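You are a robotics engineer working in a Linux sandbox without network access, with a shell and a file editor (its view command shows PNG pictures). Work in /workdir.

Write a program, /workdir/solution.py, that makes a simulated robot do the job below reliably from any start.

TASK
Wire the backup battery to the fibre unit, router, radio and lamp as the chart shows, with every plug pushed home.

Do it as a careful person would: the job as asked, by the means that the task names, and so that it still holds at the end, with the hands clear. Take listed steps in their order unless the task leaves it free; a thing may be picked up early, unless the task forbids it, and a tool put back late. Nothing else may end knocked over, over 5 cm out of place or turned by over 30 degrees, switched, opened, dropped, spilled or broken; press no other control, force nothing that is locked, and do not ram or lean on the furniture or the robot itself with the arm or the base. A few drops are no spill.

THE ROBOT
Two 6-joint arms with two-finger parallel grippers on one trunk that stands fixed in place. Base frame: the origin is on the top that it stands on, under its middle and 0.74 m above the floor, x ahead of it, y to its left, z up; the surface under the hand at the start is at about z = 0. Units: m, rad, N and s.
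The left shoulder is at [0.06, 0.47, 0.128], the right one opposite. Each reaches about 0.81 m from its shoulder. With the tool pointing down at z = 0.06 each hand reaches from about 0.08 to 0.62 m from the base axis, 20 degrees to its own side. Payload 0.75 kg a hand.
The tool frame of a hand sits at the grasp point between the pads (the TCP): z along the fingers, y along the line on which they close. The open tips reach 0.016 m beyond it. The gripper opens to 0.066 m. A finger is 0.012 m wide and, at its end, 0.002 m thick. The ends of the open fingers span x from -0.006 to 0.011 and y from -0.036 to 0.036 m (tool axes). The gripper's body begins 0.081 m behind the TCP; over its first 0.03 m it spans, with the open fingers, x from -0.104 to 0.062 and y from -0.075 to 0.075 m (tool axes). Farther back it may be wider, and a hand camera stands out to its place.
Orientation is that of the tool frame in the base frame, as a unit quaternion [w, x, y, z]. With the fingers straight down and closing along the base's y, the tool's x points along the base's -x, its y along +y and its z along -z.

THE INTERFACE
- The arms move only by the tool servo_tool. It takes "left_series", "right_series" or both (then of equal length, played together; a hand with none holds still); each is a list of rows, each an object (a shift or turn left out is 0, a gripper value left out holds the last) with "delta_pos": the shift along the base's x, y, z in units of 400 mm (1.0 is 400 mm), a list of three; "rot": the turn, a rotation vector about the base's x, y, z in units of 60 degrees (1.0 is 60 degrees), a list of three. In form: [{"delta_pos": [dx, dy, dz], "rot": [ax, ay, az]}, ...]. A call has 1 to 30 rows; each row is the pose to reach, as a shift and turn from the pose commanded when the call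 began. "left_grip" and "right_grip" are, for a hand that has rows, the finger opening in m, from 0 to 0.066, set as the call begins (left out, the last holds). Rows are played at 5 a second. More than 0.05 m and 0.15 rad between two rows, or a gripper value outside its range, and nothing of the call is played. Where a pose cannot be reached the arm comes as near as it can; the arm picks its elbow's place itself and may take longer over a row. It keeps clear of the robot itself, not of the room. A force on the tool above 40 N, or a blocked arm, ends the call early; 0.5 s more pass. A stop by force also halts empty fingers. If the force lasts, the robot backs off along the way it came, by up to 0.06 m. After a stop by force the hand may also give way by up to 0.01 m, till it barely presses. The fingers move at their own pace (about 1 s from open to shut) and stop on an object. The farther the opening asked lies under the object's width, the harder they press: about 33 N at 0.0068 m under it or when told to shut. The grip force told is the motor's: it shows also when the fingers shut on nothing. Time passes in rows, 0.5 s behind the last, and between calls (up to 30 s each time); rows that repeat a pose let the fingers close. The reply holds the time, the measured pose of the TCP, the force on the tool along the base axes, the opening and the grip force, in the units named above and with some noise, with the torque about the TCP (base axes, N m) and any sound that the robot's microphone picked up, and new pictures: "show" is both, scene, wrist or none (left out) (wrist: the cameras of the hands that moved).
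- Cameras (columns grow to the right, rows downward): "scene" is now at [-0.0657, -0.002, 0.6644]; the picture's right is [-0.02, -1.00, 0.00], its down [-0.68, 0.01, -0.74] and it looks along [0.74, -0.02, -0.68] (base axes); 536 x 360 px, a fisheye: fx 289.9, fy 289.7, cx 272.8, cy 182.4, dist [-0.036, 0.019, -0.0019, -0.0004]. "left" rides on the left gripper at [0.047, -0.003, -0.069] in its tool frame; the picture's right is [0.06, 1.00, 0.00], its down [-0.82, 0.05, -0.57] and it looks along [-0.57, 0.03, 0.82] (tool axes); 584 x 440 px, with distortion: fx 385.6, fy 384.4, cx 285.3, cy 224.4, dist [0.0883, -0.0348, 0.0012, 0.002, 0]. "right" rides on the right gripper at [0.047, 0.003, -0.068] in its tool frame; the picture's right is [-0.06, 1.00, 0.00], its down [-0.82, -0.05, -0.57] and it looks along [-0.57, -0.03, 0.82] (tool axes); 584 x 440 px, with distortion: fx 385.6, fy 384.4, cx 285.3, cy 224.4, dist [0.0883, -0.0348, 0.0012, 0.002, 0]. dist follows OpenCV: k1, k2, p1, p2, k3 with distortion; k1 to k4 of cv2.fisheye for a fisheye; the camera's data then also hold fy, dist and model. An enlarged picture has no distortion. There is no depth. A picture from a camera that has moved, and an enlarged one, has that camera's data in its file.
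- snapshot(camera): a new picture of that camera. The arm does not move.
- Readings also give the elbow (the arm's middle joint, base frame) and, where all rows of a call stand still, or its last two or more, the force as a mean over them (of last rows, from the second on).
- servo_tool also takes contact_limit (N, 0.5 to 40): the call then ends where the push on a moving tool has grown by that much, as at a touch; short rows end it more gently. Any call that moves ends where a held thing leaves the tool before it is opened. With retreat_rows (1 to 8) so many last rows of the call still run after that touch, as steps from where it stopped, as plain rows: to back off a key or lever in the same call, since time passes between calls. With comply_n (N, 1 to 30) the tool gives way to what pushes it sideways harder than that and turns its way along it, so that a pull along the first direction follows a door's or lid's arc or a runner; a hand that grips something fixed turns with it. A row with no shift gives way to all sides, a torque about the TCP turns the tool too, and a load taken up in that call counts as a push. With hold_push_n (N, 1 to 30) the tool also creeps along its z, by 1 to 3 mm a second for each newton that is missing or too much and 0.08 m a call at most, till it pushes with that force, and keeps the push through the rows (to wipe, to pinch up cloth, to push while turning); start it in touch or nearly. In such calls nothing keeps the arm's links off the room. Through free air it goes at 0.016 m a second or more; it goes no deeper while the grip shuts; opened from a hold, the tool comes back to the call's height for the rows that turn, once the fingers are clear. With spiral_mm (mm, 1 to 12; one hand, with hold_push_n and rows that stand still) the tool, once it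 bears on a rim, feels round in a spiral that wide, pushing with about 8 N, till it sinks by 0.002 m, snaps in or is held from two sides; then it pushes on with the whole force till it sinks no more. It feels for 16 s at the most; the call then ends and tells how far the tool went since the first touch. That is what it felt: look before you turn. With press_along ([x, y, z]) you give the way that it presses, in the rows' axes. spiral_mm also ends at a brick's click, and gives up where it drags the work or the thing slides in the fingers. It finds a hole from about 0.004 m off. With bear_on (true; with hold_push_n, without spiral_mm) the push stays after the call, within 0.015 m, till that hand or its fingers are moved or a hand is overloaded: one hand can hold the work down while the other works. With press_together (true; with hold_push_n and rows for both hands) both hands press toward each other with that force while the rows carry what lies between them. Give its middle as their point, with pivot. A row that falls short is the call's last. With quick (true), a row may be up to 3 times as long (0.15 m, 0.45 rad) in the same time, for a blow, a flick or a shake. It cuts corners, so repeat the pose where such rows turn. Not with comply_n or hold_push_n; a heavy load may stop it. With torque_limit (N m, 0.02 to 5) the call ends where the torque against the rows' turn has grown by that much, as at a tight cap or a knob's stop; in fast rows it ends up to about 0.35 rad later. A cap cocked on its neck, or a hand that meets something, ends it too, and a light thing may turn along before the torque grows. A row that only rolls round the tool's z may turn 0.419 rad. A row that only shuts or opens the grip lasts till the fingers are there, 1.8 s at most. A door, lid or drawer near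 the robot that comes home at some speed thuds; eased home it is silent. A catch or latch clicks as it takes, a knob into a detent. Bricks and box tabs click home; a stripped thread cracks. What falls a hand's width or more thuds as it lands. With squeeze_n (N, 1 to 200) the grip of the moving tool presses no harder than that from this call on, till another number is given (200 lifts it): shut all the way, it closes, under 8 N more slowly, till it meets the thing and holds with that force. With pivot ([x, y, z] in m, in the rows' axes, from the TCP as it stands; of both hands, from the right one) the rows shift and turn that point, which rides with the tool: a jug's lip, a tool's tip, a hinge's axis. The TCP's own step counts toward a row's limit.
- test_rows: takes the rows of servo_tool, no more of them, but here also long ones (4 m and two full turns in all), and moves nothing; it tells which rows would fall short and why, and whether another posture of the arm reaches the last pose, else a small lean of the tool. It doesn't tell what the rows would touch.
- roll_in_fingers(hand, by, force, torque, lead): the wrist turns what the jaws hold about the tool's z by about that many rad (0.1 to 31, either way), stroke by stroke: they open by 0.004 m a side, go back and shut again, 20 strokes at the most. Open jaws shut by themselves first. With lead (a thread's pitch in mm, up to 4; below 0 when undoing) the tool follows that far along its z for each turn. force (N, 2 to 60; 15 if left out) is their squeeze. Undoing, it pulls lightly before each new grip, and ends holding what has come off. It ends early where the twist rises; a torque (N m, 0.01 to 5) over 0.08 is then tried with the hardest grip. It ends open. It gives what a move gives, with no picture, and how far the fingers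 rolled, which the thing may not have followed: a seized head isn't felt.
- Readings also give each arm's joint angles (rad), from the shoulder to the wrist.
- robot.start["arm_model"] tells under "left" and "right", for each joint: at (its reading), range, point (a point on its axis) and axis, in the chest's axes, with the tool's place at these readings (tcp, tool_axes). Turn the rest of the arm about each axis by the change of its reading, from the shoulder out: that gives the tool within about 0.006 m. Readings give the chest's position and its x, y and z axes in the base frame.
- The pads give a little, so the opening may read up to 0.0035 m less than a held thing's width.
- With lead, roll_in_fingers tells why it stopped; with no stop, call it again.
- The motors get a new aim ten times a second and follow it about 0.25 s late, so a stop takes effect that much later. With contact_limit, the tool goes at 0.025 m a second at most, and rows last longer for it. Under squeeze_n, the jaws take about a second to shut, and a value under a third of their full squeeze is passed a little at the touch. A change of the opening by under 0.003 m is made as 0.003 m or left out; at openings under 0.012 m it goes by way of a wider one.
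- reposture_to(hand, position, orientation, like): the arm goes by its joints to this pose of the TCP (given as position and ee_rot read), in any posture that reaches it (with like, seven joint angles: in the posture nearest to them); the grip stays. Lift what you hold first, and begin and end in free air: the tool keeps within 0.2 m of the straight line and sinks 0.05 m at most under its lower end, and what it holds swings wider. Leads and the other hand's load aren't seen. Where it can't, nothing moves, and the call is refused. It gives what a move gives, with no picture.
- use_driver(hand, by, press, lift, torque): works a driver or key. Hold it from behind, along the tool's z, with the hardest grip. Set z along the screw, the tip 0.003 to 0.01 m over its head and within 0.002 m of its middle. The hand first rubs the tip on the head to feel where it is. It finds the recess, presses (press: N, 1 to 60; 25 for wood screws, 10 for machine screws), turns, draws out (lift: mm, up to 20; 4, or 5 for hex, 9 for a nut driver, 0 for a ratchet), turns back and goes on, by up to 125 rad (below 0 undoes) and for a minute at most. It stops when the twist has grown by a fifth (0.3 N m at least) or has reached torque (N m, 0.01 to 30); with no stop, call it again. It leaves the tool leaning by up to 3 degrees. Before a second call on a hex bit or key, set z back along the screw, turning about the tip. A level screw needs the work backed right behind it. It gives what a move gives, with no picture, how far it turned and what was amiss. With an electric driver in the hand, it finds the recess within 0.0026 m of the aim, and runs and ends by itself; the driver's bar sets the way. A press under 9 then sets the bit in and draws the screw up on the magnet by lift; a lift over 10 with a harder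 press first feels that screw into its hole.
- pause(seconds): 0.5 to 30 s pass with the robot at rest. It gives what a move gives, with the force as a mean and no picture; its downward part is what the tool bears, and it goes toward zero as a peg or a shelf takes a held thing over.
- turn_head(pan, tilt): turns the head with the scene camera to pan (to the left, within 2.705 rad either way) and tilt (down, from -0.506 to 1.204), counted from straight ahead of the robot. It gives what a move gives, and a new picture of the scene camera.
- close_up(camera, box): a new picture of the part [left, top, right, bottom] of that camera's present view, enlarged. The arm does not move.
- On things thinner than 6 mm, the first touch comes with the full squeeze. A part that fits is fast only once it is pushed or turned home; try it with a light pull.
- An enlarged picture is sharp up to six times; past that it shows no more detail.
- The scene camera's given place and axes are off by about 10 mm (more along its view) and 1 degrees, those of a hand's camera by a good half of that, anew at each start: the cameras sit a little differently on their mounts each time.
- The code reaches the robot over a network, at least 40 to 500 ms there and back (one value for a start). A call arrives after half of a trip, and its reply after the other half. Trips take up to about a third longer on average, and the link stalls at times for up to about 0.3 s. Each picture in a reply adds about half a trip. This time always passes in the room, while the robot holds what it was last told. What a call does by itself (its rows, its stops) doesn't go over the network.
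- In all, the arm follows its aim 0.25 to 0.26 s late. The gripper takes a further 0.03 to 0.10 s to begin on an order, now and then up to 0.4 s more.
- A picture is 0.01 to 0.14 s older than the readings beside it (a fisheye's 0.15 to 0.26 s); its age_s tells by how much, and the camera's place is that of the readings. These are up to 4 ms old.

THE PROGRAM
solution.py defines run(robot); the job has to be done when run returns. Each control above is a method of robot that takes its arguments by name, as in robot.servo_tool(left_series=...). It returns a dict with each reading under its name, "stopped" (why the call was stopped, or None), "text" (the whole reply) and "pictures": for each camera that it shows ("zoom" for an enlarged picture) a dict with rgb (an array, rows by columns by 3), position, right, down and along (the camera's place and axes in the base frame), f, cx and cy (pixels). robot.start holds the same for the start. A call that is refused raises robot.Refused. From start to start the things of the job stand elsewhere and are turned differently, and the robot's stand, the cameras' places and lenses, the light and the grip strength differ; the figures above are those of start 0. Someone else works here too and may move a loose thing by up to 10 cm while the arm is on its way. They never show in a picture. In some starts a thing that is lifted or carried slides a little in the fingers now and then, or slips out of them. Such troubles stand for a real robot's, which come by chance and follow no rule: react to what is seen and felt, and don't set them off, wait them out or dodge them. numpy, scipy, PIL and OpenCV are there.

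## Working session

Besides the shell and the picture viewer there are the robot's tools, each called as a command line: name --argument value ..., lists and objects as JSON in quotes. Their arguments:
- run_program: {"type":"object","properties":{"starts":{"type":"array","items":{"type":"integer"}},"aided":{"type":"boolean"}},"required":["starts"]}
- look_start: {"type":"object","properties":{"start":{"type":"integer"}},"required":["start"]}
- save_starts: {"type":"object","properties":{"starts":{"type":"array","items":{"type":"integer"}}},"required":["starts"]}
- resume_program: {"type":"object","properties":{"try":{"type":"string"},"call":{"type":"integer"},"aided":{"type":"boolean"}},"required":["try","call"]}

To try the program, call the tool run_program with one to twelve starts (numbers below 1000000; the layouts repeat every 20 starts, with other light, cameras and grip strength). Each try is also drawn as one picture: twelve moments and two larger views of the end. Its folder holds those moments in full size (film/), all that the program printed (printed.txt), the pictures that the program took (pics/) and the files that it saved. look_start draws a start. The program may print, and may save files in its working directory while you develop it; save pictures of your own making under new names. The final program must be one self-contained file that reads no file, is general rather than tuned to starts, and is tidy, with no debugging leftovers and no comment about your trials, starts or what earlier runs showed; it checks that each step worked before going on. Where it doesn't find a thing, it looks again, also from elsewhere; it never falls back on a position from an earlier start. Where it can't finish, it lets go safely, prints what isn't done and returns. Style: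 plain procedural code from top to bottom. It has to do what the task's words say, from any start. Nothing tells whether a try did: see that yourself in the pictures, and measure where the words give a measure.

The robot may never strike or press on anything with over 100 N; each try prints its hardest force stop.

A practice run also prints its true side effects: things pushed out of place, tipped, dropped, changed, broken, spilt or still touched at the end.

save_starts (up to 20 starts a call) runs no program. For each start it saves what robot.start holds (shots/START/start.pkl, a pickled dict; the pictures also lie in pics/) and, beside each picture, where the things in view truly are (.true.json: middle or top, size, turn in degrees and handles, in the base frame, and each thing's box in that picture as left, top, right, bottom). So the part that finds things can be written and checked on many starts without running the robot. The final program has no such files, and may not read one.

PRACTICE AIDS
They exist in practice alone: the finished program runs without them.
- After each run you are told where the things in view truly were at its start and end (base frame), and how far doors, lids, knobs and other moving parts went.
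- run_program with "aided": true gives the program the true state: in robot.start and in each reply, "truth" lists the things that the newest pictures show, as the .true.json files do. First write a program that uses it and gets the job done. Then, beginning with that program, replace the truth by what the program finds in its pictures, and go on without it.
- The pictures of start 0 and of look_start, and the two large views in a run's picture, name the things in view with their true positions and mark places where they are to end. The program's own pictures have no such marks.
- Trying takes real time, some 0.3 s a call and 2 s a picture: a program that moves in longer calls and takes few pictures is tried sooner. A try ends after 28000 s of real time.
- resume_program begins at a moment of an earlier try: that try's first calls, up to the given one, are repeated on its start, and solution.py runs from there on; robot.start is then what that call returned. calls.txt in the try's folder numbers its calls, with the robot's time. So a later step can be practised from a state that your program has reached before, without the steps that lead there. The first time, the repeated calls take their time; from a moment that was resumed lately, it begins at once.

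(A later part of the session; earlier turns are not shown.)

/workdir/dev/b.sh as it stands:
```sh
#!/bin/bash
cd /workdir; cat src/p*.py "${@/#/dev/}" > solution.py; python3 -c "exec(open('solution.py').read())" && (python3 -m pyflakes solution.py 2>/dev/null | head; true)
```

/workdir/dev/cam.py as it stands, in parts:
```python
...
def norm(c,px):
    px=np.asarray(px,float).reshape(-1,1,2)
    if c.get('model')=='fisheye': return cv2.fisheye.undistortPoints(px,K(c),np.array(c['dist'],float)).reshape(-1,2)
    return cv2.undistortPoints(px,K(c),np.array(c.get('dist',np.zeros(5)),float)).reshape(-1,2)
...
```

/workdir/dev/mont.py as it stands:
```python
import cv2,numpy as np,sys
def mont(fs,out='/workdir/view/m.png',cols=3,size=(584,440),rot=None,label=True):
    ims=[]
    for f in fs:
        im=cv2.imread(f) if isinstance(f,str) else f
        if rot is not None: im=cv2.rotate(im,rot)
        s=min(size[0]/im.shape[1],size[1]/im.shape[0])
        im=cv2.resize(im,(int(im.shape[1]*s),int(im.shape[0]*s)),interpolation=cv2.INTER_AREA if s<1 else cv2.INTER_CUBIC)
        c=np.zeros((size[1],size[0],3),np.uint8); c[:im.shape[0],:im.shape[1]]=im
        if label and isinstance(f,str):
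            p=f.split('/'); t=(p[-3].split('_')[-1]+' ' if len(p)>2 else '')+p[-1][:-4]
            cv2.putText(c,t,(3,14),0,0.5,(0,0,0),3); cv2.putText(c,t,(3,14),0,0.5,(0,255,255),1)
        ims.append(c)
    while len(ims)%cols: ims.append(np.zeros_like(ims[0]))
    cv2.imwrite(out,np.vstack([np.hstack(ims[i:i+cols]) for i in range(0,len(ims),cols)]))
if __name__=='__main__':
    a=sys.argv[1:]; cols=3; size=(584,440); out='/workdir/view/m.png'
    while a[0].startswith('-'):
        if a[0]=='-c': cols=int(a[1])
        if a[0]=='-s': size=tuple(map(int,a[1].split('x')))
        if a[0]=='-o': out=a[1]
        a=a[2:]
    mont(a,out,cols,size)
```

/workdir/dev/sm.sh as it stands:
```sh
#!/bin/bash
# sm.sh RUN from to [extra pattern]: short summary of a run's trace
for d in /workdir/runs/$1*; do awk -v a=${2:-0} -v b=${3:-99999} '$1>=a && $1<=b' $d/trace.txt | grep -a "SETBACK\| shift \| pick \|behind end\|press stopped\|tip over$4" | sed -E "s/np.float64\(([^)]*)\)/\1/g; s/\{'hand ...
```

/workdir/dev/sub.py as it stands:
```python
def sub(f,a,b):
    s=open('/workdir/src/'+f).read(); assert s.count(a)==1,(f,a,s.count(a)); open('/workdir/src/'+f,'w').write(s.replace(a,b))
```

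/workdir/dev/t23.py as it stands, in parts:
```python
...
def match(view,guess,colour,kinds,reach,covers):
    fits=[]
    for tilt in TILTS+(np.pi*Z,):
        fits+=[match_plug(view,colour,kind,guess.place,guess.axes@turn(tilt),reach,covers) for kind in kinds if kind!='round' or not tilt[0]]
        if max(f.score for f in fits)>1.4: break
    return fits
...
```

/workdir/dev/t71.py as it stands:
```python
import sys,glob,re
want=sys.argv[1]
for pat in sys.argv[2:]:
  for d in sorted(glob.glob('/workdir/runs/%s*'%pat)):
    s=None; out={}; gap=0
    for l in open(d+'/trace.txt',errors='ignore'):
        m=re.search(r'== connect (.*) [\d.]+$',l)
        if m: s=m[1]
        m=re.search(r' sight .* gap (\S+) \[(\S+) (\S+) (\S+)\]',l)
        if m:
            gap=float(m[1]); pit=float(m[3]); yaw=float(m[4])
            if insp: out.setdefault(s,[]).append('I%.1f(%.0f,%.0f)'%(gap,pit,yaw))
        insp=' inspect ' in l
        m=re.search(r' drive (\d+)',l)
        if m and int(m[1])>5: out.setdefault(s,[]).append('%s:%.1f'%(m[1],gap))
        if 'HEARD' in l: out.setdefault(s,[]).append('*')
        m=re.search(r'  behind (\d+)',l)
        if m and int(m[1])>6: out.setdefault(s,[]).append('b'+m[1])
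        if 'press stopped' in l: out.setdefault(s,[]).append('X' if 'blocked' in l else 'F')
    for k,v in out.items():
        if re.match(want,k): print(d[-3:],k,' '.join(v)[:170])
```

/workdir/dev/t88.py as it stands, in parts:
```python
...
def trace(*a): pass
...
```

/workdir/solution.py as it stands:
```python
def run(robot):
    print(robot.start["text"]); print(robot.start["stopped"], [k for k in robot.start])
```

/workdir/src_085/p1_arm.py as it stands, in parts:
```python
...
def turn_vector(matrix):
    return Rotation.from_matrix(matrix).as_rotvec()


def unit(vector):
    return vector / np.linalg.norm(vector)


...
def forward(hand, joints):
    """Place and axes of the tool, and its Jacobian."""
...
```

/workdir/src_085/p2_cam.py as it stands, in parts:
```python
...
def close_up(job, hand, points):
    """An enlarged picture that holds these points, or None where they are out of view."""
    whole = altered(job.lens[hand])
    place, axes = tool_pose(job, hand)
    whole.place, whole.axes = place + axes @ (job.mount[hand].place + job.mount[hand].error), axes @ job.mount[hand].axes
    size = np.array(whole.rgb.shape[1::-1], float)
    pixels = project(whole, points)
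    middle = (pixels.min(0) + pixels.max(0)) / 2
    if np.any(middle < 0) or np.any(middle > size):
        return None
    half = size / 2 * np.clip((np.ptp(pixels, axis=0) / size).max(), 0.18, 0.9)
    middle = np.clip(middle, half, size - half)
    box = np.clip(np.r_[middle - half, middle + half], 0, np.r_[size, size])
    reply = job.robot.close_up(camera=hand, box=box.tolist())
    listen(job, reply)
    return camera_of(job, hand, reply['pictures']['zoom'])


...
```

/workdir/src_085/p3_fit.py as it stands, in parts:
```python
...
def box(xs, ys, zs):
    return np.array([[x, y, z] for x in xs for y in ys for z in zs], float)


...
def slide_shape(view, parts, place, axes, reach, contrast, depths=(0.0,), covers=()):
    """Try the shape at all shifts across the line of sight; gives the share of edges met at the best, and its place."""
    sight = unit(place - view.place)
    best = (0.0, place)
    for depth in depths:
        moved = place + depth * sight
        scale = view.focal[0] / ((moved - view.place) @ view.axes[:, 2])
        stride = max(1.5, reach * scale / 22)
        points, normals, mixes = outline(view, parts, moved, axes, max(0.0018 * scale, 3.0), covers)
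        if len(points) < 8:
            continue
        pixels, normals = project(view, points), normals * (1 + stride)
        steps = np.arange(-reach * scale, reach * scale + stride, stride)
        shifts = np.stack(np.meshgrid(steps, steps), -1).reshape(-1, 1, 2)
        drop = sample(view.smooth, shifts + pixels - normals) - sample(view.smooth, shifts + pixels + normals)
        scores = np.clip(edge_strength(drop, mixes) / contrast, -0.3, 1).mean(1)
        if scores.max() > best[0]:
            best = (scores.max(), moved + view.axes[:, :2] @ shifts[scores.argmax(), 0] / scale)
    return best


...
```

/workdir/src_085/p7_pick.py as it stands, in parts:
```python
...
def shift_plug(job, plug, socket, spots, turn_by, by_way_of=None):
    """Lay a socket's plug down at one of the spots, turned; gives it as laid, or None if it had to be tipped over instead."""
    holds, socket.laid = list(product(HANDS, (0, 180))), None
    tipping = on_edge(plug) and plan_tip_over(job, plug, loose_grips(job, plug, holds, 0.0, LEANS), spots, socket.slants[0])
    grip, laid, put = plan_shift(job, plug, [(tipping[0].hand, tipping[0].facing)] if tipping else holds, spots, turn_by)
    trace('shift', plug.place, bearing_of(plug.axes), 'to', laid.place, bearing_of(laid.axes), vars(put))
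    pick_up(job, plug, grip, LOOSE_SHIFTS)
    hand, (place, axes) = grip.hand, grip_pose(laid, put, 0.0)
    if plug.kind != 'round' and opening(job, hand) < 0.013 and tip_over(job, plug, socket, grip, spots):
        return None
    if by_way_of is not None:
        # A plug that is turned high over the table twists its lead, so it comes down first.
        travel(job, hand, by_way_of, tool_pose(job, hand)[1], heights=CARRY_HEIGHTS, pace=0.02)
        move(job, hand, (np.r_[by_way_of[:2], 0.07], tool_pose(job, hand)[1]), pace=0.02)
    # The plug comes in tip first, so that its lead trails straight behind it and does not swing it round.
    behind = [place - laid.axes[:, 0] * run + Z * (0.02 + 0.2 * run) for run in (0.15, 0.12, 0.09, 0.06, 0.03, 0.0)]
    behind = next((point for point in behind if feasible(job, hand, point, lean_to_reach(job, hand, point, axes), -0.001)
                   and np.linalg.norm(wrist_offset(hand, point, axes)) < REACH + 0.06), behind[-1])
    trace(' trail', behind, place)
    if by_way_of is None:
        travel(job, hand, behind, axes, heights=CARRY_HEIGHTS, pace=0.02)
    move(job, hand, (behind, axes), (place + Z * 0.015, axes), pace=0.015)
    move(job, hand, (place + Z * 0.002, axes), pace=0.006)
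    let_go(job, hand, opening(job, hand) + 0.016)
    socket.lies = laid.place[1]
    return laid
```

```bash
cd /workdir && cat > dev/t90.py <<'EOF'
exec(open('/workdir/dev/off.py').read())
out=[];more=[]
for d in sorted(sum([glob.glob('/workdir/runs/%s_*'%r) for r in sys.argv[1:]],[])):
    S=np.loadtxt(d+'/servo.txt')
    P=[(forward('left' if r[1]>0 else 'right',r[3:9]),forward('left' if r[1]>0 else 'right',r[9:15])) for r in S]
    off=[1000*np.linalg.norm(a[0]-b[0]) for a,b in P]; ang=[np.linalg.norm(turn_vector(a[1]@b[1].T)) for a,b in P]
    for i in range(1,len(S)):
        if S[i,1]==S[i-1,1] and off[i-1]>55 and not S[i-1,2] and P[i-1][1][0][2]<0.075:
            (out if P[i][0][0][0]-P[i-1][0][0][0]>0.02 else more).append((round(off[i-1]),round(ang[i-1],2),round(np.linalg.norm(S[i-1,15:18])),round(off[i]),round(np.linalg.norm(S[i,15:18])),int(S[i,2]),d[-11:],int(S[i,0])))
print('relax: off ang F | off F stop'); [print(*o) for o in sorted(out)[::-1][:16]]
print('more'); [print(*o) for o in sorted(more)[::-1][:30]]
EOF
python3 dev/t90.py 053 058 064 067 076 085
```

```text
relax: off ang F | off F stop
126 0.26 34 77 15 0 58_start128 164
77 0.14 16 77 14 0 58_start128 166
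75 0.14 35 21 7 0 53_start106 113
74 0.15 38 22 11 0 64_start147 123
74 0.14 41 21 18 0 64_start143 128
74 0.14 37 23 13 0 076_start10 126
74 0.14 37 22 9 0 67_start168 114
74 0.14 34 22 6 0 67_start169 136
74 0.14 32 21 10 0 53_start109 136
74 0.13 39 22 7 0 64_start141 125
73 0.15 39 18 10 0 085_start31 114
73 0.14 38 22 6 0 58_start129 155
73 0.14 37 22 11 0 085_start37 112
73 0.14 35 23 10 0 085_start39 149
73 0.13 38 18 10 0 076_start12 465
72 0.14 35 23 8 0 53_start101 134
more
112 0.22 29 126 34 0 58_start128 161
97 0.18 20 112 29 0 58_start128 158
80 0.14 31 96 10 1 58_start125 754
79 0.15 32 97 20 0 58_start128 155
79 0.14 28 96 4 1 53_start105 683
79 0.14 21 97 11 1 64_start146 135
79 0.13 31 96 4 1 64_start145 680
79 0.13 26 95 16 1 67_start162 640
78 0.14 34 91 16 1 58_start126 113
78 0.13 34 94 3 1 64_start142 696
77 0.14 32 88 5 1 58_start128 274
77 0.14 23 91 9 1 076_start16 452
77 0.14 15 77 16 0 58_start128 165
77 0.13 28 97 8 1 67_start162 692
77 0.13 27 93 7 1 58_start125 611
77 0.13 24 89 6 1 076_start13 564
76 0.14 33 93 1 1 64_start149 155
76 0.14 27 92 7 1 64_start140 444
76 0.13 32 98 9 1 53_start102 665
75 0.15 30 87 8 1 085_start30 810
75 0.14 30 92 14 1 64_start146 116
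75 0.14 21 88 12 1 53_start100 420
75 0.13 30 92 4 1 67_start161 125
75 0.13 28 93 3 1 58_start127 123
75 0.13 27 94 3 1 64_start142 740
75 0.13 26 95 4 1 67_start165 652
74 0.14 32 92 4 1 67_start166 113
74 0.14 25 93 6 1 58_start125 630
74 0.14 25 92 5 1 53_start107 123
74 0.14 21 89 7 1 67_start165 617
```

```bash
cd /workdir && cat > dev/clean.py <<'EOF'
import glob,re,ast
src='\n\n\n'.join(open(f).read().strip('\n') for f in sorted(glob.glob('/workdir/src/p*.py')))+'\n'
lines=[l.rstrip() for l in src.split('\n') if not re.match(r'\s*trace(_state|_servo)?\(',l)]
src='\n'.join(lines)
tree=ast.parse(src)
assert 'trace' not in src
open('/workdir/solution.py','w').write(src)
# unused names
loads={}
for n in ast.walk(tree):
    if isinstance(n,ast.Name) and isinstance(n.ctx,ast.Load): loads[n.id]=loads.get(n.id,0)+1
attr_load={n.attr for n in ast.walk(tree) if isinstance(n,ast.Attribute) and isinstance(n.ctx,ast.Load)}
for n in ast.walk(tree):
    if isinstance(n,ast.Attribute) and isinstance(n.ctx,ast.Store) and n.attr not in attr_load: print('attr never read',n.attr,n.lineno)
top=set()
for n in tree.body:
    names=[n.name] if isinstance(n,(ast.FunctionDef,ast.ClassDef)) else [m.id for m in ast.walk(n) if isinstance(m,ast.Name) and isinstance(m.ctx,ast.Store)] if isinstance(n,ast.Assign) else [(a.asname or a.name) for a in n.names] if isinstance(n,(ast.Import,ast.ImportFrom)) else []
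    for k in names:
        if k not in loads: print('unused top',k)
        if k in top and isinstance(n,ast.FunctionDef): print('twice',k)
        top.add(k)
import builtins
for f in tree.body:
    if isinstance(f,ast.FunctionDef):
        st={m.id for m in ast.walk(f) if isinstance(m,ast.Name) and isinstance(m.ctx,ast.Store)}|{a.arg for a in ast.walk(f) if isinstance(a,ast.arg)}|{g.name for g in ast.walk(f) if isinstance(g,ast.FunctionDef) and g is not f}|{h.name for h in ast.walk(f) if isinstance(h,ast.ExceptHandler) and h.name}
        ld={m.id for m in ast.walk(f) if isinstance(m,ast.Name) and isinstance(m.ctx,ast.Load)}
        for k in st-ld-{'_'}: print('unused',f.name,k)
        for k in ld-st-top-set(dir(builtins)): print('UNDEFINED',f.name,k)
        for k in st&top-{'step','top'}: print('shadows',f.name,k)
print(len(lines),'lines; longest',max(map(len,lines)),'; over 130:',sum(len(l)>130 for l in lines))
exec(src,{})
EOF
python3 dev/clean.py; grep -n "#" solution.py | grep -v "# -----" | cut -c1-170; grep -n "print(\|open(\|pickle\|truth" solution.py
```

```text
shadows close_up box
shadows slide_shape sight
shadows shift_plug run
1806 lines; longest 137 ; over 130: 4
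40:# A joint rests short of its aim by its sag, and by its friction on the side it came from (rad).
309:# A shape is a list of convex parts (corners, mix). The mix weighs red, green and blue so that the
310:# part is brighter than what lies around it; ANY_MIX stands for an edge of any colour.
421:# Widths and heights of the body, the metal tip, the socket's plate and its hole; then the tip's length.
494:# Boxes in the board's frame (its origin lies under the middle of the battery's face): x from, y from, x to, y to, top.
495:OBSTACLES = np.array([[-0.13, -0.106, 0.0, 0.106, 0.108],      # battery
496:                      [-0.074, -0.062, -0.056, 0.062, 0.149],  # its handle
497:                      [-0.06, 0.13, 0.0, 0.27, 0.106],         # radio
498:                      [-0.047, 0.236, -0.043, 0.252, 0.15],    # its aerial
501:                      [-0.09, 0.305, -0.005, 0.387, 0.153],    # lamp
502:                      [-0.09, -0.39, 0.0, 0.39, 0.070],        # router, fibre unit and the lamp's foot
503:                      [-0.095, -0.275, -0.075, -0.15, 0.162],  # the router's aerials
504:                      *([-0.3, -0.202, -0.09 - 0.36 * top, 0.21, top]  # the chart, which leans back
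558:# The free part of the table, in the board's frame.
560:# The ways a plug may lie: level, on its edge, rolled or pitched.
562:# Where to look for a plug, counted from where it should be: outwards in long steps, later in between and farther ahead.
598:        # Near the front edge, the floor begins where all that follows is pale.
676:        # A flat plug on its edge looks much like a round one, so that is always tried.
699:    # Its size tells only roughly how far off it is, but it cannot lie under the table's top.
737:                # Its tip does not tell which end this is, but the other end is elsewhere.
745:# Each socket's kind, its distance to the left of the battery's middle, and how much nearer its plate's glare makes it look.
851:        # The sockets are level and of one height, so the slant and height at which a hand sees them tell its errors.
871:# A grip is a hand with a facing (180 when the plug points away from the camera, else 0), a pitch and a roll.
881:# Above this opening, the fingers hold a flat plug rolled, by two opposite edges.
999:            # Taken with the pitch that it is laid down with, the plug comes down level.
1008:        # The fingers roll a flat plug with them, and too far rolled it ends on its edge.
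1147:        # A lead that is plugged in stays, and the plug is drawn out from under it by its own cord.
1183:    # A lead that lies on top may be wound round the plug's own, so it is tried to either side.
1202:    # Where another lead is near, the finger comes down close to the plug and wedges the two apart.
1215:        # The open fingers sweep a lead that crosses the plug back off its body.
1246:        # It is rolled past level in the air for its lead to follow, and then let go at a slant.
1264:            # The twist in the lead may let it fall to one side only, so next time the other side comes first.
1286:        # A plug that is turned high over the table twists its lead, so it comes down first.
1289:    # The plug comes in tip first, so that its lead trails straight behind it and does not swing it round.
1304:# How far a socket may be from where it is thought to be: seen whole, and seen half hidden by the plug.
1307:# A plug looks home within the gap for its kind. Within the doubtful gap it may be, if it snaps in or goes no farther.
1309:# What a gap that cannot be seen is taken for.
1311:# The sideways force (N) that each push adds for every metre that the fingers are off the socket's axis, and its limit.
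1346:    # Once the tip is in the hole, the upper rim of the body tells how far it has yet to go.
1459:        # The tip stood on the plate, which shows how far off the plate truly is.
1487:        # The readings' error changes with the arm's posture, so the socket's distance is taken from the plug.
1497:        # No plug goes deeper than home, so glare has washed out the edge of the plate.
1527:    # The hand is tilted against its readings, so the way down to the collar is not quite the one that they give.
1543:        # So far cocked, it has to be laid down and put in afresh.
1548:    # Under load the hand drifts towards its shoulder, which would wedge the plug askew.
1560:# The chart's colours, as parts of its paper's white. Each row has a port, a lead's stripe and a device's label.
1611:# How far to the side each device's plug is laid at first.
1655:        # It lies on the other hand's side, and changes hands in the middle.
1661:    # The lead swings the plug round as it is let go, so the swing that was seen last time is allowed for.
1715:        # A loose lead slides back unless all of it has come up over the edge.
1747:    # Where the last try went wrong from the place where the plug lay, it is first laid elsewhere.
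1797:        # Handling one lead can loosen another, so the last round is one in which nothing had to be touched.
1642:            print('Setback:', setback)
1805:    print('Not done: the leads to the ' + ', the '.join(undone) if undone else 'All eight plugs are home.')
```

```bash
cd /workdir && python3 - <<'EOF'
exec(open('/workdir/dev/sub.py').read())
sub('p2_cam.py','''    box = np.clip(np.r_[middle - half, middle + half], 0, np.r_[size, size])
    reply = job.robot.close_up(camera=hand, box=box.tolist())''','''    frame = np.clip(np.r_[middle - half, middle + half], 0, np.r_[size, size])
    reply = job.robot.close_up(camera=hand, box=frame.tolist())''')
sub('p3_fit.py','''    sight = unit(place - view.place)
    best = (0.0, place)
    for depth in depths:
        moved = place + depth * sight''','''    best = (0.0, place)
    for depth in depths:
        moved = place + depth * unit(place - view.place)''')
sub('p7_pick.py','''[place - laid.axes[:, 0] * run + Z * (0.02 + 0.2 * run) for run in''','''[place - laid.axes[:, 0] * way + Z * (0.02 + 0.2 * way) for way in''')
sub('p9_main.py','so the swing that was seen last time is allowed for.','so laying it again allows for the swing that it has shown.')
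sub('p9_main.py','# Where the last try went wrong from the place where the plug lay, it is first laid elsewhere.','# A plug that did not go in from where it lay is first laid elsewhere.')
EOF
c=$(grep -a " chart " runs/085_start31/trace.txt | awk '{print $1}'); python3 dev/pc.py -c 1 -s 876x660 085_start31:$c; grep -n "DRAWS\|ORDER" src_0*/p9_main.py | grep "= {\|= (" | cut -c1-170
```

```text
src_042/p9_main.py:56:DRAWS = {'fibre unit': 0.5, 'router': 0.42, 'lamp': 0.5, 'radio': 0.42}
src_043/p9_main.py:56:DRAWS = {'fibre unit': 0.5, 'router': 0.42, 'lamp': 0.5, 'radio': 0.42}
src_044/p9_main.py:56:DRAWS = {'lamp': 0.5, 'radio': 0.42, 'fibre unit': 0.5, 'router': 0.42}
src_045/p9_main.py:56:DRAWS = {'radio': 0.42, 'lamp': 0.5, 'router': 0.42, 'fibre unit': 0.5}
src_052/p9_main.py:56:DRAWS = {'router': 0.42, 'fibre unit': 0.5, 'radio': 0.42, 'lamp': 0.5}
src_058/p9_main.py:56:DRAWS = {'router': 0.42, 'fibre unit': 0.5, 'radio': 0.42, 'lamp': 0.5}
src_066/p9_main.py:56:DRAWS = {'router': 0.42, 'fibre unit': 0.5, 'radio': 0.42, 'lamp': 0.5}
src_067/p9_main.py:56:DRAWS = {'router': 0.42, 'fibre unit': 0.5, 'radio': 0.42, 'lamp': 0.5}
src_076/p9_main.py:56:DRAWS = {'router': 0.42, 'fibre unit': 0.5, 'radio': 0.42, 'lamp': 0.5}
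src_085/p9_main.py:56:DRAWS = {'router': 0.42, 'fibre unit': 0.5, 'radio': 0.42, 'lamp': 0.5}
```

View /workdir/view/m.png

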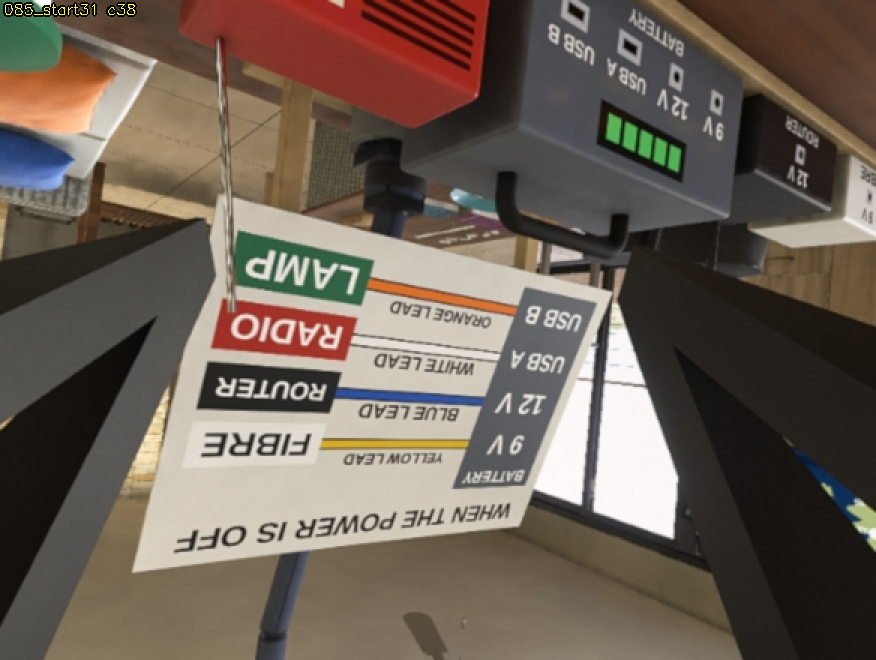

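```bash
cd /workdir && python3 - <<'EOF'
exec(open('/workdir/dev/sub.py').read())
sub('p9_main.py',"DRAWS = {'router': 0.42, 'fibre unit': 0.5, 'radio': 0.42, 'lamp': 0.5}","DRAWS = {'fibre unit': 0.5, 'router': 0.42, 'radio': 0.42, 'lamp': 0.5}")
EOF
rm -rf runs/07[0-9]_*/pics/ 2>/dev/null; bash dev/b.sh trace.py
```

```text
(no output)
```

run_program --starts '[180,181,182,183,184,185,186,187,188,189]'

```text
start 180: the program ran to its end; ended at 1214 s after 819 calls; force stops 4, the hardest at 40 N; side effects: none; picture: runs/087_start180/film.png
truly, at the start (base frame, m): yellow lead middle [0.447, -0.094, 0.003]; yellow round plug middle [0.478, 0.148, 0.006], turned 7.0 degrees; yellow round plug middle [0.386, -0.333, 0.006], turned 170.0 degrees; blue lead middle [0.4, -0.004, 0.004]; blue round plug middle [0.407, 0.242, 0.006], turned 3.0 degrees; blue round plug middle [0.424, -0.248, 0.006], turned -162.0 degrees; white lead middle [0.516, -0.017, 0.003]; white flat plug middle [0.485, -0.26, 0.005], turned 173.0 degrees; white small flat plug middle [0.548, 0.226, 0.005], turned -7.0 degrees; orange lead middle [0.457, 0.096, 0.003]; orange flat plug middle [0.377, -0.128, 0.005], turned 148.0 degrees; orange round plug middle [0.499, 0.335, 0.006], turned -14.0 degrees
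truly, at the end (base frame, m): yellow lead middle [0.427, -0.203, 0.017]; yellow round plug middle [0.329, -0.095, 0.042], turned 89.0 degrees; yellow round plug middle [0.329, -0.371, 0.042], turned 89.0 degrees; blue lead middle [0.446, -0.108, 0.023]; blue round plug middle [0.329, -0.045, 0.042], turned -90.0 degrees; blue round plug middle [0.329, -0.225, 0.042], turned -91.0 degrees; white lead middle [0.451, 0.075, 0.021]; white flat plug middle [0.33, 0.005, 0.043], turned 91.0 degrees; white small flat plug middle [0.331, 0.181, 0.042], turned 92.0 degrees; orange lead middle [0.43, 0.165, 0.018]; orange flat plug middle [0.33, 0.055, 0.042], turned 89.0 degrees; orange round plug middle [0.329, 0.325, 0.042], turned 91.0 degrees
All eight plugs are home.

start 181: the program ran to its end; ended at 1075 s after 697 calls; force stops 2, the hardest at 40 N; side effects: none; picture: runs/087_start181/film.png
truly, at the start (base frame, m): yellow lead middle [0.362, 0.115, 0.003]; yellow round plug middle [0.373, 0.361, 0.006], turned -2.0 degrees; yellow round plug middle [0.352, -0.13, 0.006], turned 178.0 degrees; blue lead middle [0.425, 0.135, 0.003]; blue round plug middle [0.458, 0.378, 0.006], turned -8.0 degrees; blue round plug middle [0.391, -0.109, 0.006], turned 172.0 degrees; white lead middle [0.482, 0.179, 0.003]; white flat plug middle [0.423, -0.055, 0.005], turned 164.0 degrees; white small flat plug middle [0.516, 0.419, 0.005], turned -9.0 degrees; orange lead middle [0.442, -0.065, 0.004]; orange flat plug middle [0.477, -0.303, 0.005], turned -179.0 degrees; orange round plug middle [0.367, 0.168, 0.006], turned 20.0 degrees
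truly, at the end (base frame, m): yellow lead middle [0.433, -0.162, 0.019]; yellow round plug middle [0.33, -0.045, 0.042], turned 90.0 degrees; yellow round plug middle [0.329, -0.32, 0.042], turned 89.0 degrees; blue lead middle [0.448, -0.064, 0.017]; blue round plug middle [0.329, 0.005, 0.042], turned 90.0 degrees; blue round plug middle [0.329, -0.175, 0.042], turned 90.0 degrees; white lead middle [0.45, 0.125, 0.017]; white flat plug middle [0.33, 0.055, 0.042], turned 88.0 degrees; orange lead middle [0.441, 0.228, 0.021]; orange round plug middle [0.329, 0.375, 0.042], turned 90.0 degrees
Setback: the blue plug cannot be taken this way
All eight plugs are home.

start 182: the program ran to its end; ended at 1883 s after 1114 calls; force stops 3, the hardest at 40 N; side effects: none; picture: runs/087_start182/film.png
truly, at the start (base frame, m): yellow lead middle [0.389, -0.006, 0.003]; yellow round plug middle [0.445, 0.232, 0.006], turned -14.0 degrees; yellow round plug middle [0.351, -0.249, 0.006], turned 171.0 degrees; blue lead middle [0.4, 0.02, 0.004]; blue round plug middle [0.356, 0.257, 0.006], turned 7.0 degrees; blue round plug middle [0.385, -0.208, 0.006], turned 152.0 degrees; white lead middle [0.56, -0.055, 0.003]; white flat plug middle [0.547, -0.301, 0.005], turned 177.0 degrees; white small flat plug middle [0.573, 0.189, 0.005], turned -3.0 degrees; orange lead middle [0.471, -0.139, 0.003]; orange flat plug middle [0.496, -0.379, 0.005], turned 180.0 degrees; orange round plug middle [0.478, 0.097, 0.006], turned -14.0 degrees
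truly, at the end (base frame, m): yellow lead middle [0.436, -0.284, 0.015]; yellow round plug middle [0.329, -0.145, 0.042], turned 91.0 degrees; yellow round plug middle [0.329, -0.42, 0.042], turned 89.0 degrees; blue lead middle [0.371, -0.243, 0.018]; blue round plug middle [0.329, -0.095, 0.042], turned -91.0 degrees; blue round plug middle [0.329, -0.275, 0.043], turned 63.0 degrees; white lead middle [0.451, 0.027, 0.017]; white flat plug middle [0.33, -0.046, 0.042], turned 87.0 degrees; white small flat plug middle [0.331, 0.131, 0.042], turned 92.0 degrees; orange lead middle [0.439, 0.126, 0.022]; orange flat plug middle [0.33, 0.006, 0.043], turned -88.0 degrees; orange round plug middle [0.329, 0.275, 0.042], turned -90.0 degrees
Setback: the blue plug cannot be taken this way
Setback: the fingers missed the orange plug
Setback: the orange plug is no longer where it was
Setback: the orange plug cannot be taken this way
Setback: the orange plug sits badly in the fingers
All eight plugs are home.

start 183: the program ran to its end; ended at 1291 s after 790 calls; force stops 1, the hardest at 40 N; side effects: none; picture: runs/087_start183/film.png
truly, at the start (base frame, m): yellow lead middle [0.427, -0.039, 0.003]; yellow round plug middle [0.381, 0.201, 0.006], turned 11.0 degrees; yellow round plug middle [0.477, -0.28, 0.007], turned -169.0 degrees; blue lead middle [0.526, 0.119, 0.003]; blue round plug middle [0.504, -0.125, 0.006], turned 172.0 degrees; white lead middle [0.49, -0.087, 0.002]; white flat plug middle [0.428, -0.321, 0.005], turned 163.0 degrees; white small flat plug middle [0.576, 0.135, 0.005], turned -22.0 degrees; orange lead middle [0.448, 0.103, 0.003]; orange flat plug middle [0.468, -0.141, 0.005], turned -175.0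 degrees; orange round plug middle [0.427, 0.348, 0.006], turned 5.0 degrees
truly, at the end (base frame, m): yellow lead middle [0.43, -0.168, 0.018]; yellow round plug middle [0.329, -0.045, 0.043], turned 89.0 degrees; yellow round plug middle [0.329, -0.32, 0.042], turned 89.0 degrees; blue lead middle [0.45, -0.067, 0.018]; blue round plug middle [0.329, 0.005, 0.042], turned 90.0 degrees; blue round plug middle [0.329, -0.175, 0.042], turned 90.0 degrees; white lead middle [0.45, 0.122, 0.019]; white flat plug middle [0.33, 0.054, 0.042], turned 87.0 degrees; white small flat plug middle [0.331, 0.23, 0.042], turned 91.0 degrees; orange lead middle [0.431, 0.215, 0.018]; orange round plug middle [0.329, 0.375, 0.042], turned 90.0 degrees
All eight plugs are home.

start 184: the program ran to its end; ended at 1175 s after 740 calls; force stops 0; side effects: none; picture: runs/087_start184/film.png
truly, at the start (base frame, m): yellow lead middle [0.344, 0.04, 0.004]; yellow round plug middle [0.351, 0.283, 0.006], turned -8.0 degrees; yellow round plug middle [0.315, -0.199, 0.006], turned 165.0 degrees; blue lead middle [0.494, 0.003, 0.003]; blue round plug middle [0.578, 0.229, 0.006], turned -31.0 degrees; blue round plug middle [0.458, -0.239, 0.006], turned 174.0 degrees; white lead middle [0.538, 0.033, 0.003]; white flat plug middle [0.523, -0.201, 0.005], turned 165.0 degrees; white small flat plug middle [0.531, 0.269, 0.005], turned -13.0 degrees; orange lead middle [0.336, 0.113, 0.003]; orange flat plug middle [0.378, -0.128, 0.006], turned -160.0 degrees; orange round plug middle [0.324, 0.356, 0.006], turned -4.0 degrees
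truly, at the end (base frame, m): yellow lead middle [0.389, -0.224, 0.017]; yellow round plug middle [0.28, -0.095, 0.042], turned 89.0 degrees; yellow round plug middle [0.279, -0.37, 0.042], turned 90.0 degrees; blue lead middle [0.404, -0.128, 0.02]; blue round plug middle [0.279, -0.045, 0.042], turned 90.0 degrees; white lead middle [0.398, 0.069, 0.019]; white flat plug middle [0.28, 0.005, 0.042], turned 90.0 degrees; white small flat plug middle [0.281, 0.181, 0.042], turned 92.0 degrees; orange lead middle [0.377, 0.164, 0.018]; orange flat plug middle [0.28, 0.055, 0.042], turned 90.0 degrees; orange round plug middle [0.279, 0.325, 0.042], turned 90.0 degrees
All eight plugs are home.

start 185: the program ran to its end; ended at 1572 s after 927 calls; force stops 1, the hardest at 40 N; side effects: none; picture: runs/087_start185/film.png
truly, at the start (base frame, m): yellow lead middle [0.406, -0.082, 0.003]; yellow round plug middle [0.427, 0.163, 0.006], turned -6.0 degrees; yellow round plug middle [0.379, -0.325, 0.006], turned 175.0 degrees; blue lead middle [0.394, -0.098, 0.003]; blue round plug middle [0.341, 0.13, 0.006], turned -3.0 degrees; blue round plug middle [0.44, -0.325, 0.006], turned 173.0 degrees; white lead middle [0.485, 0.011, 0.003]; white flat plug middle [0.498, -0.235, 0.005], turned -177.0 degrees; white small flat plug middle [0.471, 0.254, 0.005], turned 3.0 degrees; orange lead middle [0.36, 0.006, 0.003]; orange flat plug middle [0.332, -0.239, 0.005], turned 176.0 degrees; orange round plug middle [0.361, 0.251, 0.006], turned 10.0 degrees
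truly, at the end (base frame, m): yellow lead middle [0.406, -0.234, 0.021]; yellow round plug middle [0.329, -0.145, 0.042], turned 91.0 degrees; yellow round plug middle [0.33, -0.419, 0.042], turned 93.0 degrees; blue lead middle [0.412, -0.165, 0.023]; blue round plug middle [0.329, -0.095, 0.042], turned 90.0 degrees; blue round plug middle [0.329, -0.275, 0.042], turned 90.0 degrees; white lead middle [0.452, 0.054, 0.018]; white flat plug middle [0.33, -0.045, 0.042], turned 90.0 degrees; white small flat plug middle [0.331, 0.131, 0.042], turned 93.0 degrees; orange lead middle [0.438, 0.136, 0.02]; orange flat plug middle [0.33, 0.005, 0.042], turned -89.0 degrees; orange round plug middle [0.329, 0.275, 0.042], turned -90.0 degrees
Setback: the orange plug is no longer where it was
Setback: no loose orange plug is in sight
All eight plugs are home.

start 186: the program ran to its end; ended at 1665 s after 821 calls; force stops 2, the hardest at 40 N; side effects: none; picture: runs/087_start186/film.png
truly, at the start (base frame, m): yellow lead middle [0.392, -0.022, 0.003]; yellow round plug middle [0.417, 0.222, 0.007], turned -1.0 degrees; yellow round plug middle [0.364, -0.267, 0.006], turned 174.0 degrees; blue lead middle [0.468, -0.048, 0.003]; blue round plug middle [0.494, 0.196, 0.006], turned -6.0 degrees; blue round plug middle [0.442, -0.293, 0.006], turned 174.0 degrees; white lead middle [0.55, 0.086, 0.003]; white flat plug middle [0.565, -0.159, 0.005], turned -176.0 degrees; white small flat plug middle [0.536, 0.33, 0.005], turned 4.0 degrees; orange lead middle [0.414, 0.138, 0.003]; orange flat plug middle [0.444, -0.105, 0.005], turned -173.0 degrees; orange round plug middle [0.384, 0.382, 0.006], turned 7.0 degrees
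truly, at the end (base frame, m): yellow lead middle [0.437, -0.169, 0.017]; yellow round plug middle [0.329, -0.045, 0.042], turned 90.0 degrees; yellow round plug middle [0.329, -0.32, 0.042], turned 89.0 degrees; blue lead middle [0.454, -0.077, 0.019]; blue round plug middle [0.329, 0.005, 0.042], turned 90.0 degrees; blue round plug middle [0.329, -0.175, 0.042], turned 88.0 degrees; white lead middle [0.452, 0.134, 0.019]; white flat plug middle [0.33, 0.055, 0.042], turned 90.0 degrees; white small flat plug middle [0.331, 0.231, 0.042], turned 92.0 degrees; orange lead middle [0.429, 0.214, 0.019]; orange flat plug middle [0.33, 0.105, 0.042], turned 89.0 degrees; orange round plug middle [0.329, 0.375, 0.042], turned 90.0 degrees
Setback: the yellow plug is no longer where it was
Setback: the left arm stopped: stopped in row 6 (left hand): the held thing left the tool; the commanded pose is now the measured one
All eight plugs are home.

start 187: the program ran to its end; ended at 998 s after 708 calls; force stops 2, the hardest at 40 N; side effects: none; picture: runs/087_start187/film.png
truly, at the start (base frame, m): yellow lead middle [0.418, -0.036, 0.003]; yellow round plug middle [0.376, 0.206, 0.006], turned 13.0 degrees; yellow round plug middle [0.455, -0.279, 0.006], turned -171.0 degrees; blue lead middle [0.478, 0.002, 0.003]; blue round plug middle [0.387, 0.231, 0.006], turned 31.0 degrees; blue round plug middle [0.54, -0.235, 0.006], turned -166.0 degrees; white lead middle [0.562, 0.078, 0.003]; white flat plug middle [0.559, -0.167, 0.005], turned 179.0 degrees; white small flat plug middle [0.566, 0.322, 0.005], turned -1.0 degrees; orange lead middle [0.452, 0.184, 0.003]; orange flat plug middle [0.496, -0.058, 0.006], turned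 -169.0 degrees; orange round plug middle [0.405, 0.425, 0.006], turned 11.0 degrees
truly, at the end (base frame, m): yellow lead middle [0.435, -0.162, 0.017]; yellow round plug middle [0.329, -0.045, 0.042], turned 90.0 degrees; yellow round plug middle [0.329, -0.32, 0.042], turned 90.0 degrees; blue lead middle [0.448, -0.067, 0.017]; blue round plug middle [0.329, 0.005, 0.042], turned 90.0 degrees; blue round plug middle [0.329, -0.175, 0.042], turned 90.0 degrees; white lead middle [0.451, 0.126, 0.019]; white small flat plug middle [0.331, 0.23, 0.042], turned 91.0 degrees; orange lead middle [0.43, 0.215, 0.018]; orange flat plug middle [0.33, 0.105, 0.042], turned 89.0 degrees; orange round plug middle [0.329, 0.375, 0.042], turned 90.0 degrees
All eight plugs are home.

start 188: the program ran to its end; ended at 1490 s after 907 calls; force stops 2, the hardest at 40 N; side effects: none; picture: runs/087_start188/film.png
truly, at the start (base frame, m): yellow lead middle [0.359, -0.054, 0.003]; yellow round plug middle [0.369, 0.192, 0.006], turned -2.0 degrees; yellow round plug middle [0.35, -0.3, 0.006], turned 178.0 degrees; blue lead middle [0.409, -0.092, 0.003]; blue round plug middle [0.426, 0.153, 0.006], turned -4.0 degrees; blue round plug middle [0.392, -0.337, 0.006], turned 176.0 degrees; white lead middle [0.488, -0.021, 0.003]; white flat plug middle [0.534, -0.261, 0.005], turned -168.0 degrees; white small flat plug middle [0.435, 0.216, 0.005], turned 8.0 degrees; orange lead middle [0.497, 0.161, 0.003]; orange flat plug middle [0.422, -0.06, 0.005], turned 155.0 degrees; orange round plug middle [0.489, 0.401, 0.006], turned 9.0 degrees
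truly, at the end (base frame, m): yellow lead middle [0.405, -0.14, 0.017]; yellow round plug middle [0.33, -0.046, 0.042], turned 87.0 degrees; yellow round plug middle [0.329, -0.32, 0.042], turned 89.0 degrees; blue lead middle [0.349, -0.149, 0.021]; blue round plug middle [0.329, 0.005, 0.042], turned -89.0 degrees; blue round plug middle [0.329, -0.175, 0.042], turned 91.0 degrees; white lead middle [0.451, 0.129, 0.017]; white flat plug middle [0.33, 0.055, 0.042], turned 89.0 degrees; orange lead middle [0.441, 0.23, 0.023]; orange flat plug middle [0.33, 0.105, 0.042], turned 91.0 degrees; orange round plug middle [0.329, 0.375, 0.042], turned 90.0 degrees
Setback: the blue plug sits badly in the fingers
Setback: the fingers missed the blue plug
Setback: the blue plug lies out of reach
Setback: the blue plug lies out of reach
Setback: the blue plug lies out of reach
Setback: the blue plug lies out of reach
Setback: the blue plug lies out of reach
Setback: the blue plug lies out of reach
Setback: the blue plug lies out of reach
Setback: the blue plug lies out of reach
Setback: the right arm stopped: stopped in row 3 (right hand): the held thing left the tool; the commanded pose is now the measured one
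Setback: the right arm stopped: stopped in row 3 (right hand): the held thing left the tool; the commanded pose is now the measured one
All eight plugs are home.

start 189: the program ran to its end; ended at 1116 s after 733 calls; force stops 1, the hardest at 40 N; side effects: none; picture: runs/087_start189/film.png
truly, at the start (base frame, m): yellow lead middle [0.358, -0.08, 0.003]; yellow round plug middle [0.368, 0.166, 0.006], turned -2.0 degrees; yellow round plug middle [0.348, -0.325, 0.006], turned 178.0 degrees; blue lead middle [0.393, 0.135, 0.003]; blue round plug middle [0.433, 0.377, 0.006], turned -9.0 degrees; blue round plug middle [0.35, -0.107, 0.006], turned 168.0 degrees; white lead middle [0.463, 0.078, 0.003]; white flat plug middle [0.574, -0.139, 0.005], turned -151.0 degrees; white small flat plug middle [0.393, 0.305, 0.006], turned 13.0 degrees; orange lead middle [0.464, -0.026, 0.003]; orange flat plug middle [0.493, -0.27, 0.005], turned -174.0 degrees; orange round plug middle [0.43, 0.217, 0.006], turned 12.0 degrees
truly, at the end (base frame, m): yellow lead middle [0.43, -0.157, 0.018]; yellow round plug middle [0.329, -0.045, 0.042], turned 91.0 degrees; yellow round plug middle [0.329, -0.32, 0.042], turned 89.0 degrees; blue lead middle [0.447, -0.071, 0.018]; blue round plug middle [0.329, 0.005, 0.042], turned 91.0 degrees; blue round plug middle [0.329, -0.175, 0.042], turned 91.0 degrees; white lead middle [0.451, 0.126, 0.019]; white flat plug middle [0.33, 0.055, 0.042], turned 88.0 degrees; orange lead middle [0.44, 0.228, 0.02]; orange flat plug middle [0.33, 0.105, 0.042], turned 90.0 degrees; orange round plug middle [0.329, 0.375, 0.042], turned 90.0 degrees
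Setback: the white plug sits badly in the fingers
All eight plugs are home.
```

```bash
cd /workdir; cp -r src src_087; python3 dev/t71.py '.*' 087 | awk '{n=0; for(i=1;i<=NF;i++) if($i ~ /^b9$/) n++; print $1,$2,($3 ~ /^[VABu]/ ? $3 : ""), (index($0,"*")?"*":"-") (n?"b" n:""), $NF}' | tr -s ' ' | awk '{if($1!=p){printf "\n%s:",$1;p=$1}; $1=""; printf " |%s",$0}'; echo; echo --- 188; bash dev/sm.sh 087_start188 180 620 "\|move lead" | grep -av "behind end\|press stopped" | cut -c1-105
```

```text
180: | 9 V *b1 I0.2(1,-1) | fibre unit * I0.3(-1,-2) | 12 V * I0.1(-1,-1) | router * I0.4(0,-1) | USB A *b2 I0.5(2,2) | radio * I-0.1(-3,2) | USB B * I0.1(-2,-1) | lamp * I0.3(0,1)
181: | 9 V * I0.2(-2,0) | fibre unit - I0.1(-1,-1) | 12 V * I-0.2(-2,-0) | router * I0.3(1,-0) | USB A * I0.4(-2,-1) | radio * I-0.2(-3,2) | USB B * I-0.1(-2,1) | lamp * I-0.1(-1,-0)
182: | 9 V * I0.2(-2,0) | fibre unit * I-0.1(-1,-1) | 12 V * I-0.2(-2,-0) | router * I0.3(2,0) | USB A - I-0.4(-5,-2) | radio * I-0.4(-3,2) | USB B *b3 I0.6(2,2) | lamp * I-0.2(0,0)
183: | 9 V *b1 I0.1(2,-2) | fibre unit * I0.0(-1,-1) | 12 V * I-0.1(-1,-1) | router * I-0.1(-0,-0) | USB A * I0.3(-3,-2) | radio * I-0.5(-3,1) | USB B *b1 I-0.2(-2,-1) | lamp * I-0.1(0,-0)
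184: | 9 V * I0.3(-1,-1) | fibre unit * I0.1(-1,-0) | 12 V * I0.3(-0,-1) | router * I0.2(0,-1) | USB A *b1 I-0.4(-3,-0) | radio * I0.0(-2,3) | USB B - I-0.1(-4,0) | lamp * I0.4(1,1)
185: | 9 V * I0.1(-0,1) | fibre unit * I0.3(-4,3) | 12 V * I0.0(-1,-1) | router * I0.3(1,-0) | USB A * I-0.1(-1,-1) | radio * I-0.0(-3,3) | USB B * I0.4(-2,1) | lamp * I0.4(1,0)
186: | 9 V * I0.3(-2,-0) | fibre unit * I0.1(-1,-1) | 12 V * I0.2(-1,-1) | router * I0.6(-1,-1) | USB A *b1 I0.2(-3,1) | radio * I-0.1(-3,2) | USB B * I-0.1(-2,-1) | lamp * I0.3(0,0)
187: | 9 V * I-0.1(-1,-0) | fibre unit * I-0.0(-1,-0) | 12 V * I-0.4(-2,0) | router * I0.1(0,-0) | USB A * I-0.0(-3,-1) | radio * I-0.4(-3,1) | USB B * I-0.1(-2,-1) | lamp * I0.3(1,-0)
188: | 9 V *b1 I0.7(1,-4) | fibre unit * I0.2(-1,-1) | router * I0.4(-0,-0) | 12 V * I0.2(-0,0) | USB A * I0.2(-2,-0) | radio * I-0.0(-3,2) | USB B * I-0.0(-1,2) | lamp * I0.2(1,-0)
189: | 9 V * I0.5(-1,0) | fibre unit * I0.2(-1,-1) | 12 V * I0.2(-1,0) | router * I0.3(-0,1) | USB A * I0.3(-2,-0) | radio * I-0.2(-2,2) | USB B * I-0.2(-1,1) | lamp * I-0.3(-1,-0)
--- 188
202 shift [0.4 -0.355 0.014] -90.44 to [0.427 -0.393 0.006] 170 r f0 p0 r0
206 pick blue round r f0 p0 r0 [0.392 -0.346 0.008] -90.07 0.000 [0 0] [0 0] 
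229 pick blue round r f180 p18 r0 [0.395 -0.063 0.006] 118.8 -0.005 [0 25] [0 0] SWEEP 0.002
247 SETBACK the blue plug sits badly in the fingers
256 shift [0.381 -0.015 0.014] 173.4 to [0.397 0.050 0.006] -145 l f180 p20 r0
263 pick blue round l f180 p20 r-10 [0.372 -0.011 0.003] 166.4 0.004 [0 1] [0 1] 
269 SETBACK the fingers missed the blue plug
283 SETBACK the blue plug lies out of reach
291 SETBACK the blue plug lies out of reach
299 SETBACK the blue plug lies out of reach
307 SETBACK the blue plug lies out of reach
315 SETBACK the blue plug lies out of reach
323 SETBACK the blue plug lies out of reach
331 SETBACK the blue plug lies out of reach
339 SETBACK the blue plug lies out of reach
347 shift [0.426 -0.438 0.014] -150.7 to [0.427 -0.163 0.006] 145 r f0 p0 r0
351 pick blue round r f0 p0 r0 [0.422 -0.429 0.008] -149.9 0.000 [0 0] [0 0] 
371 pick blue round r f180 p18 r0 [0.446 -0.175 0.010] 173.7 -0.005 [25 0] [3 0] SWEEP 0.002
426 shift [0.386 -0.005 0.005] 58.54 to [0.397 0.050 0.006] -145 r f0 p10 r-10
431 pick blue round r f0 p0 r20 [0.387 0.008 0.004] 58.13 0.000 [0 0] [0 0] 
438 SETBACK the right arm stopped: : the held thing left the tool; the commanded pose is now the measured
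448 shift [0.388 -0.005 0.006] 55.36 to [0.397 -0.055 0.006] -130 r f0 p-10 r0
453 pick blue round r f0 p0 r20 [0.386 0.007 0.004] 55.06 0.008 [0 0] [0 0] 
459 SETBACK the right arm stopped: : the held thing left the tool; the commanded pose is now the measured
469 shift [0.363 -0.006 0.005] 63.4 to [0.412 0.020 0.006] -160 r f180 p0 r10
473 pick blue round r f180 p0 r-30 [0.360 0.008 0.003] 62.25 0.008 [0 23] [0 0] SWEEP 0.015
494 pick blue round r f180 p18 r20 [0.447 0.029 0.006] 147.4 -0.005 [0 0] [0 0] 
545 shift [0.435 0.215 0.008] 98.04 to [0.412 0.447 0.005] -170 l f0 p0 r0
548 pick white small l f0 p0 r0 [0.434 0.215 0.007] 98.72 0.000 [0 0] [0 0] 
572 pick white flat l f180 p18 r0 [0.446 0.121 0.007] -126.2 -0.005 [0 5] [0 1] 
```

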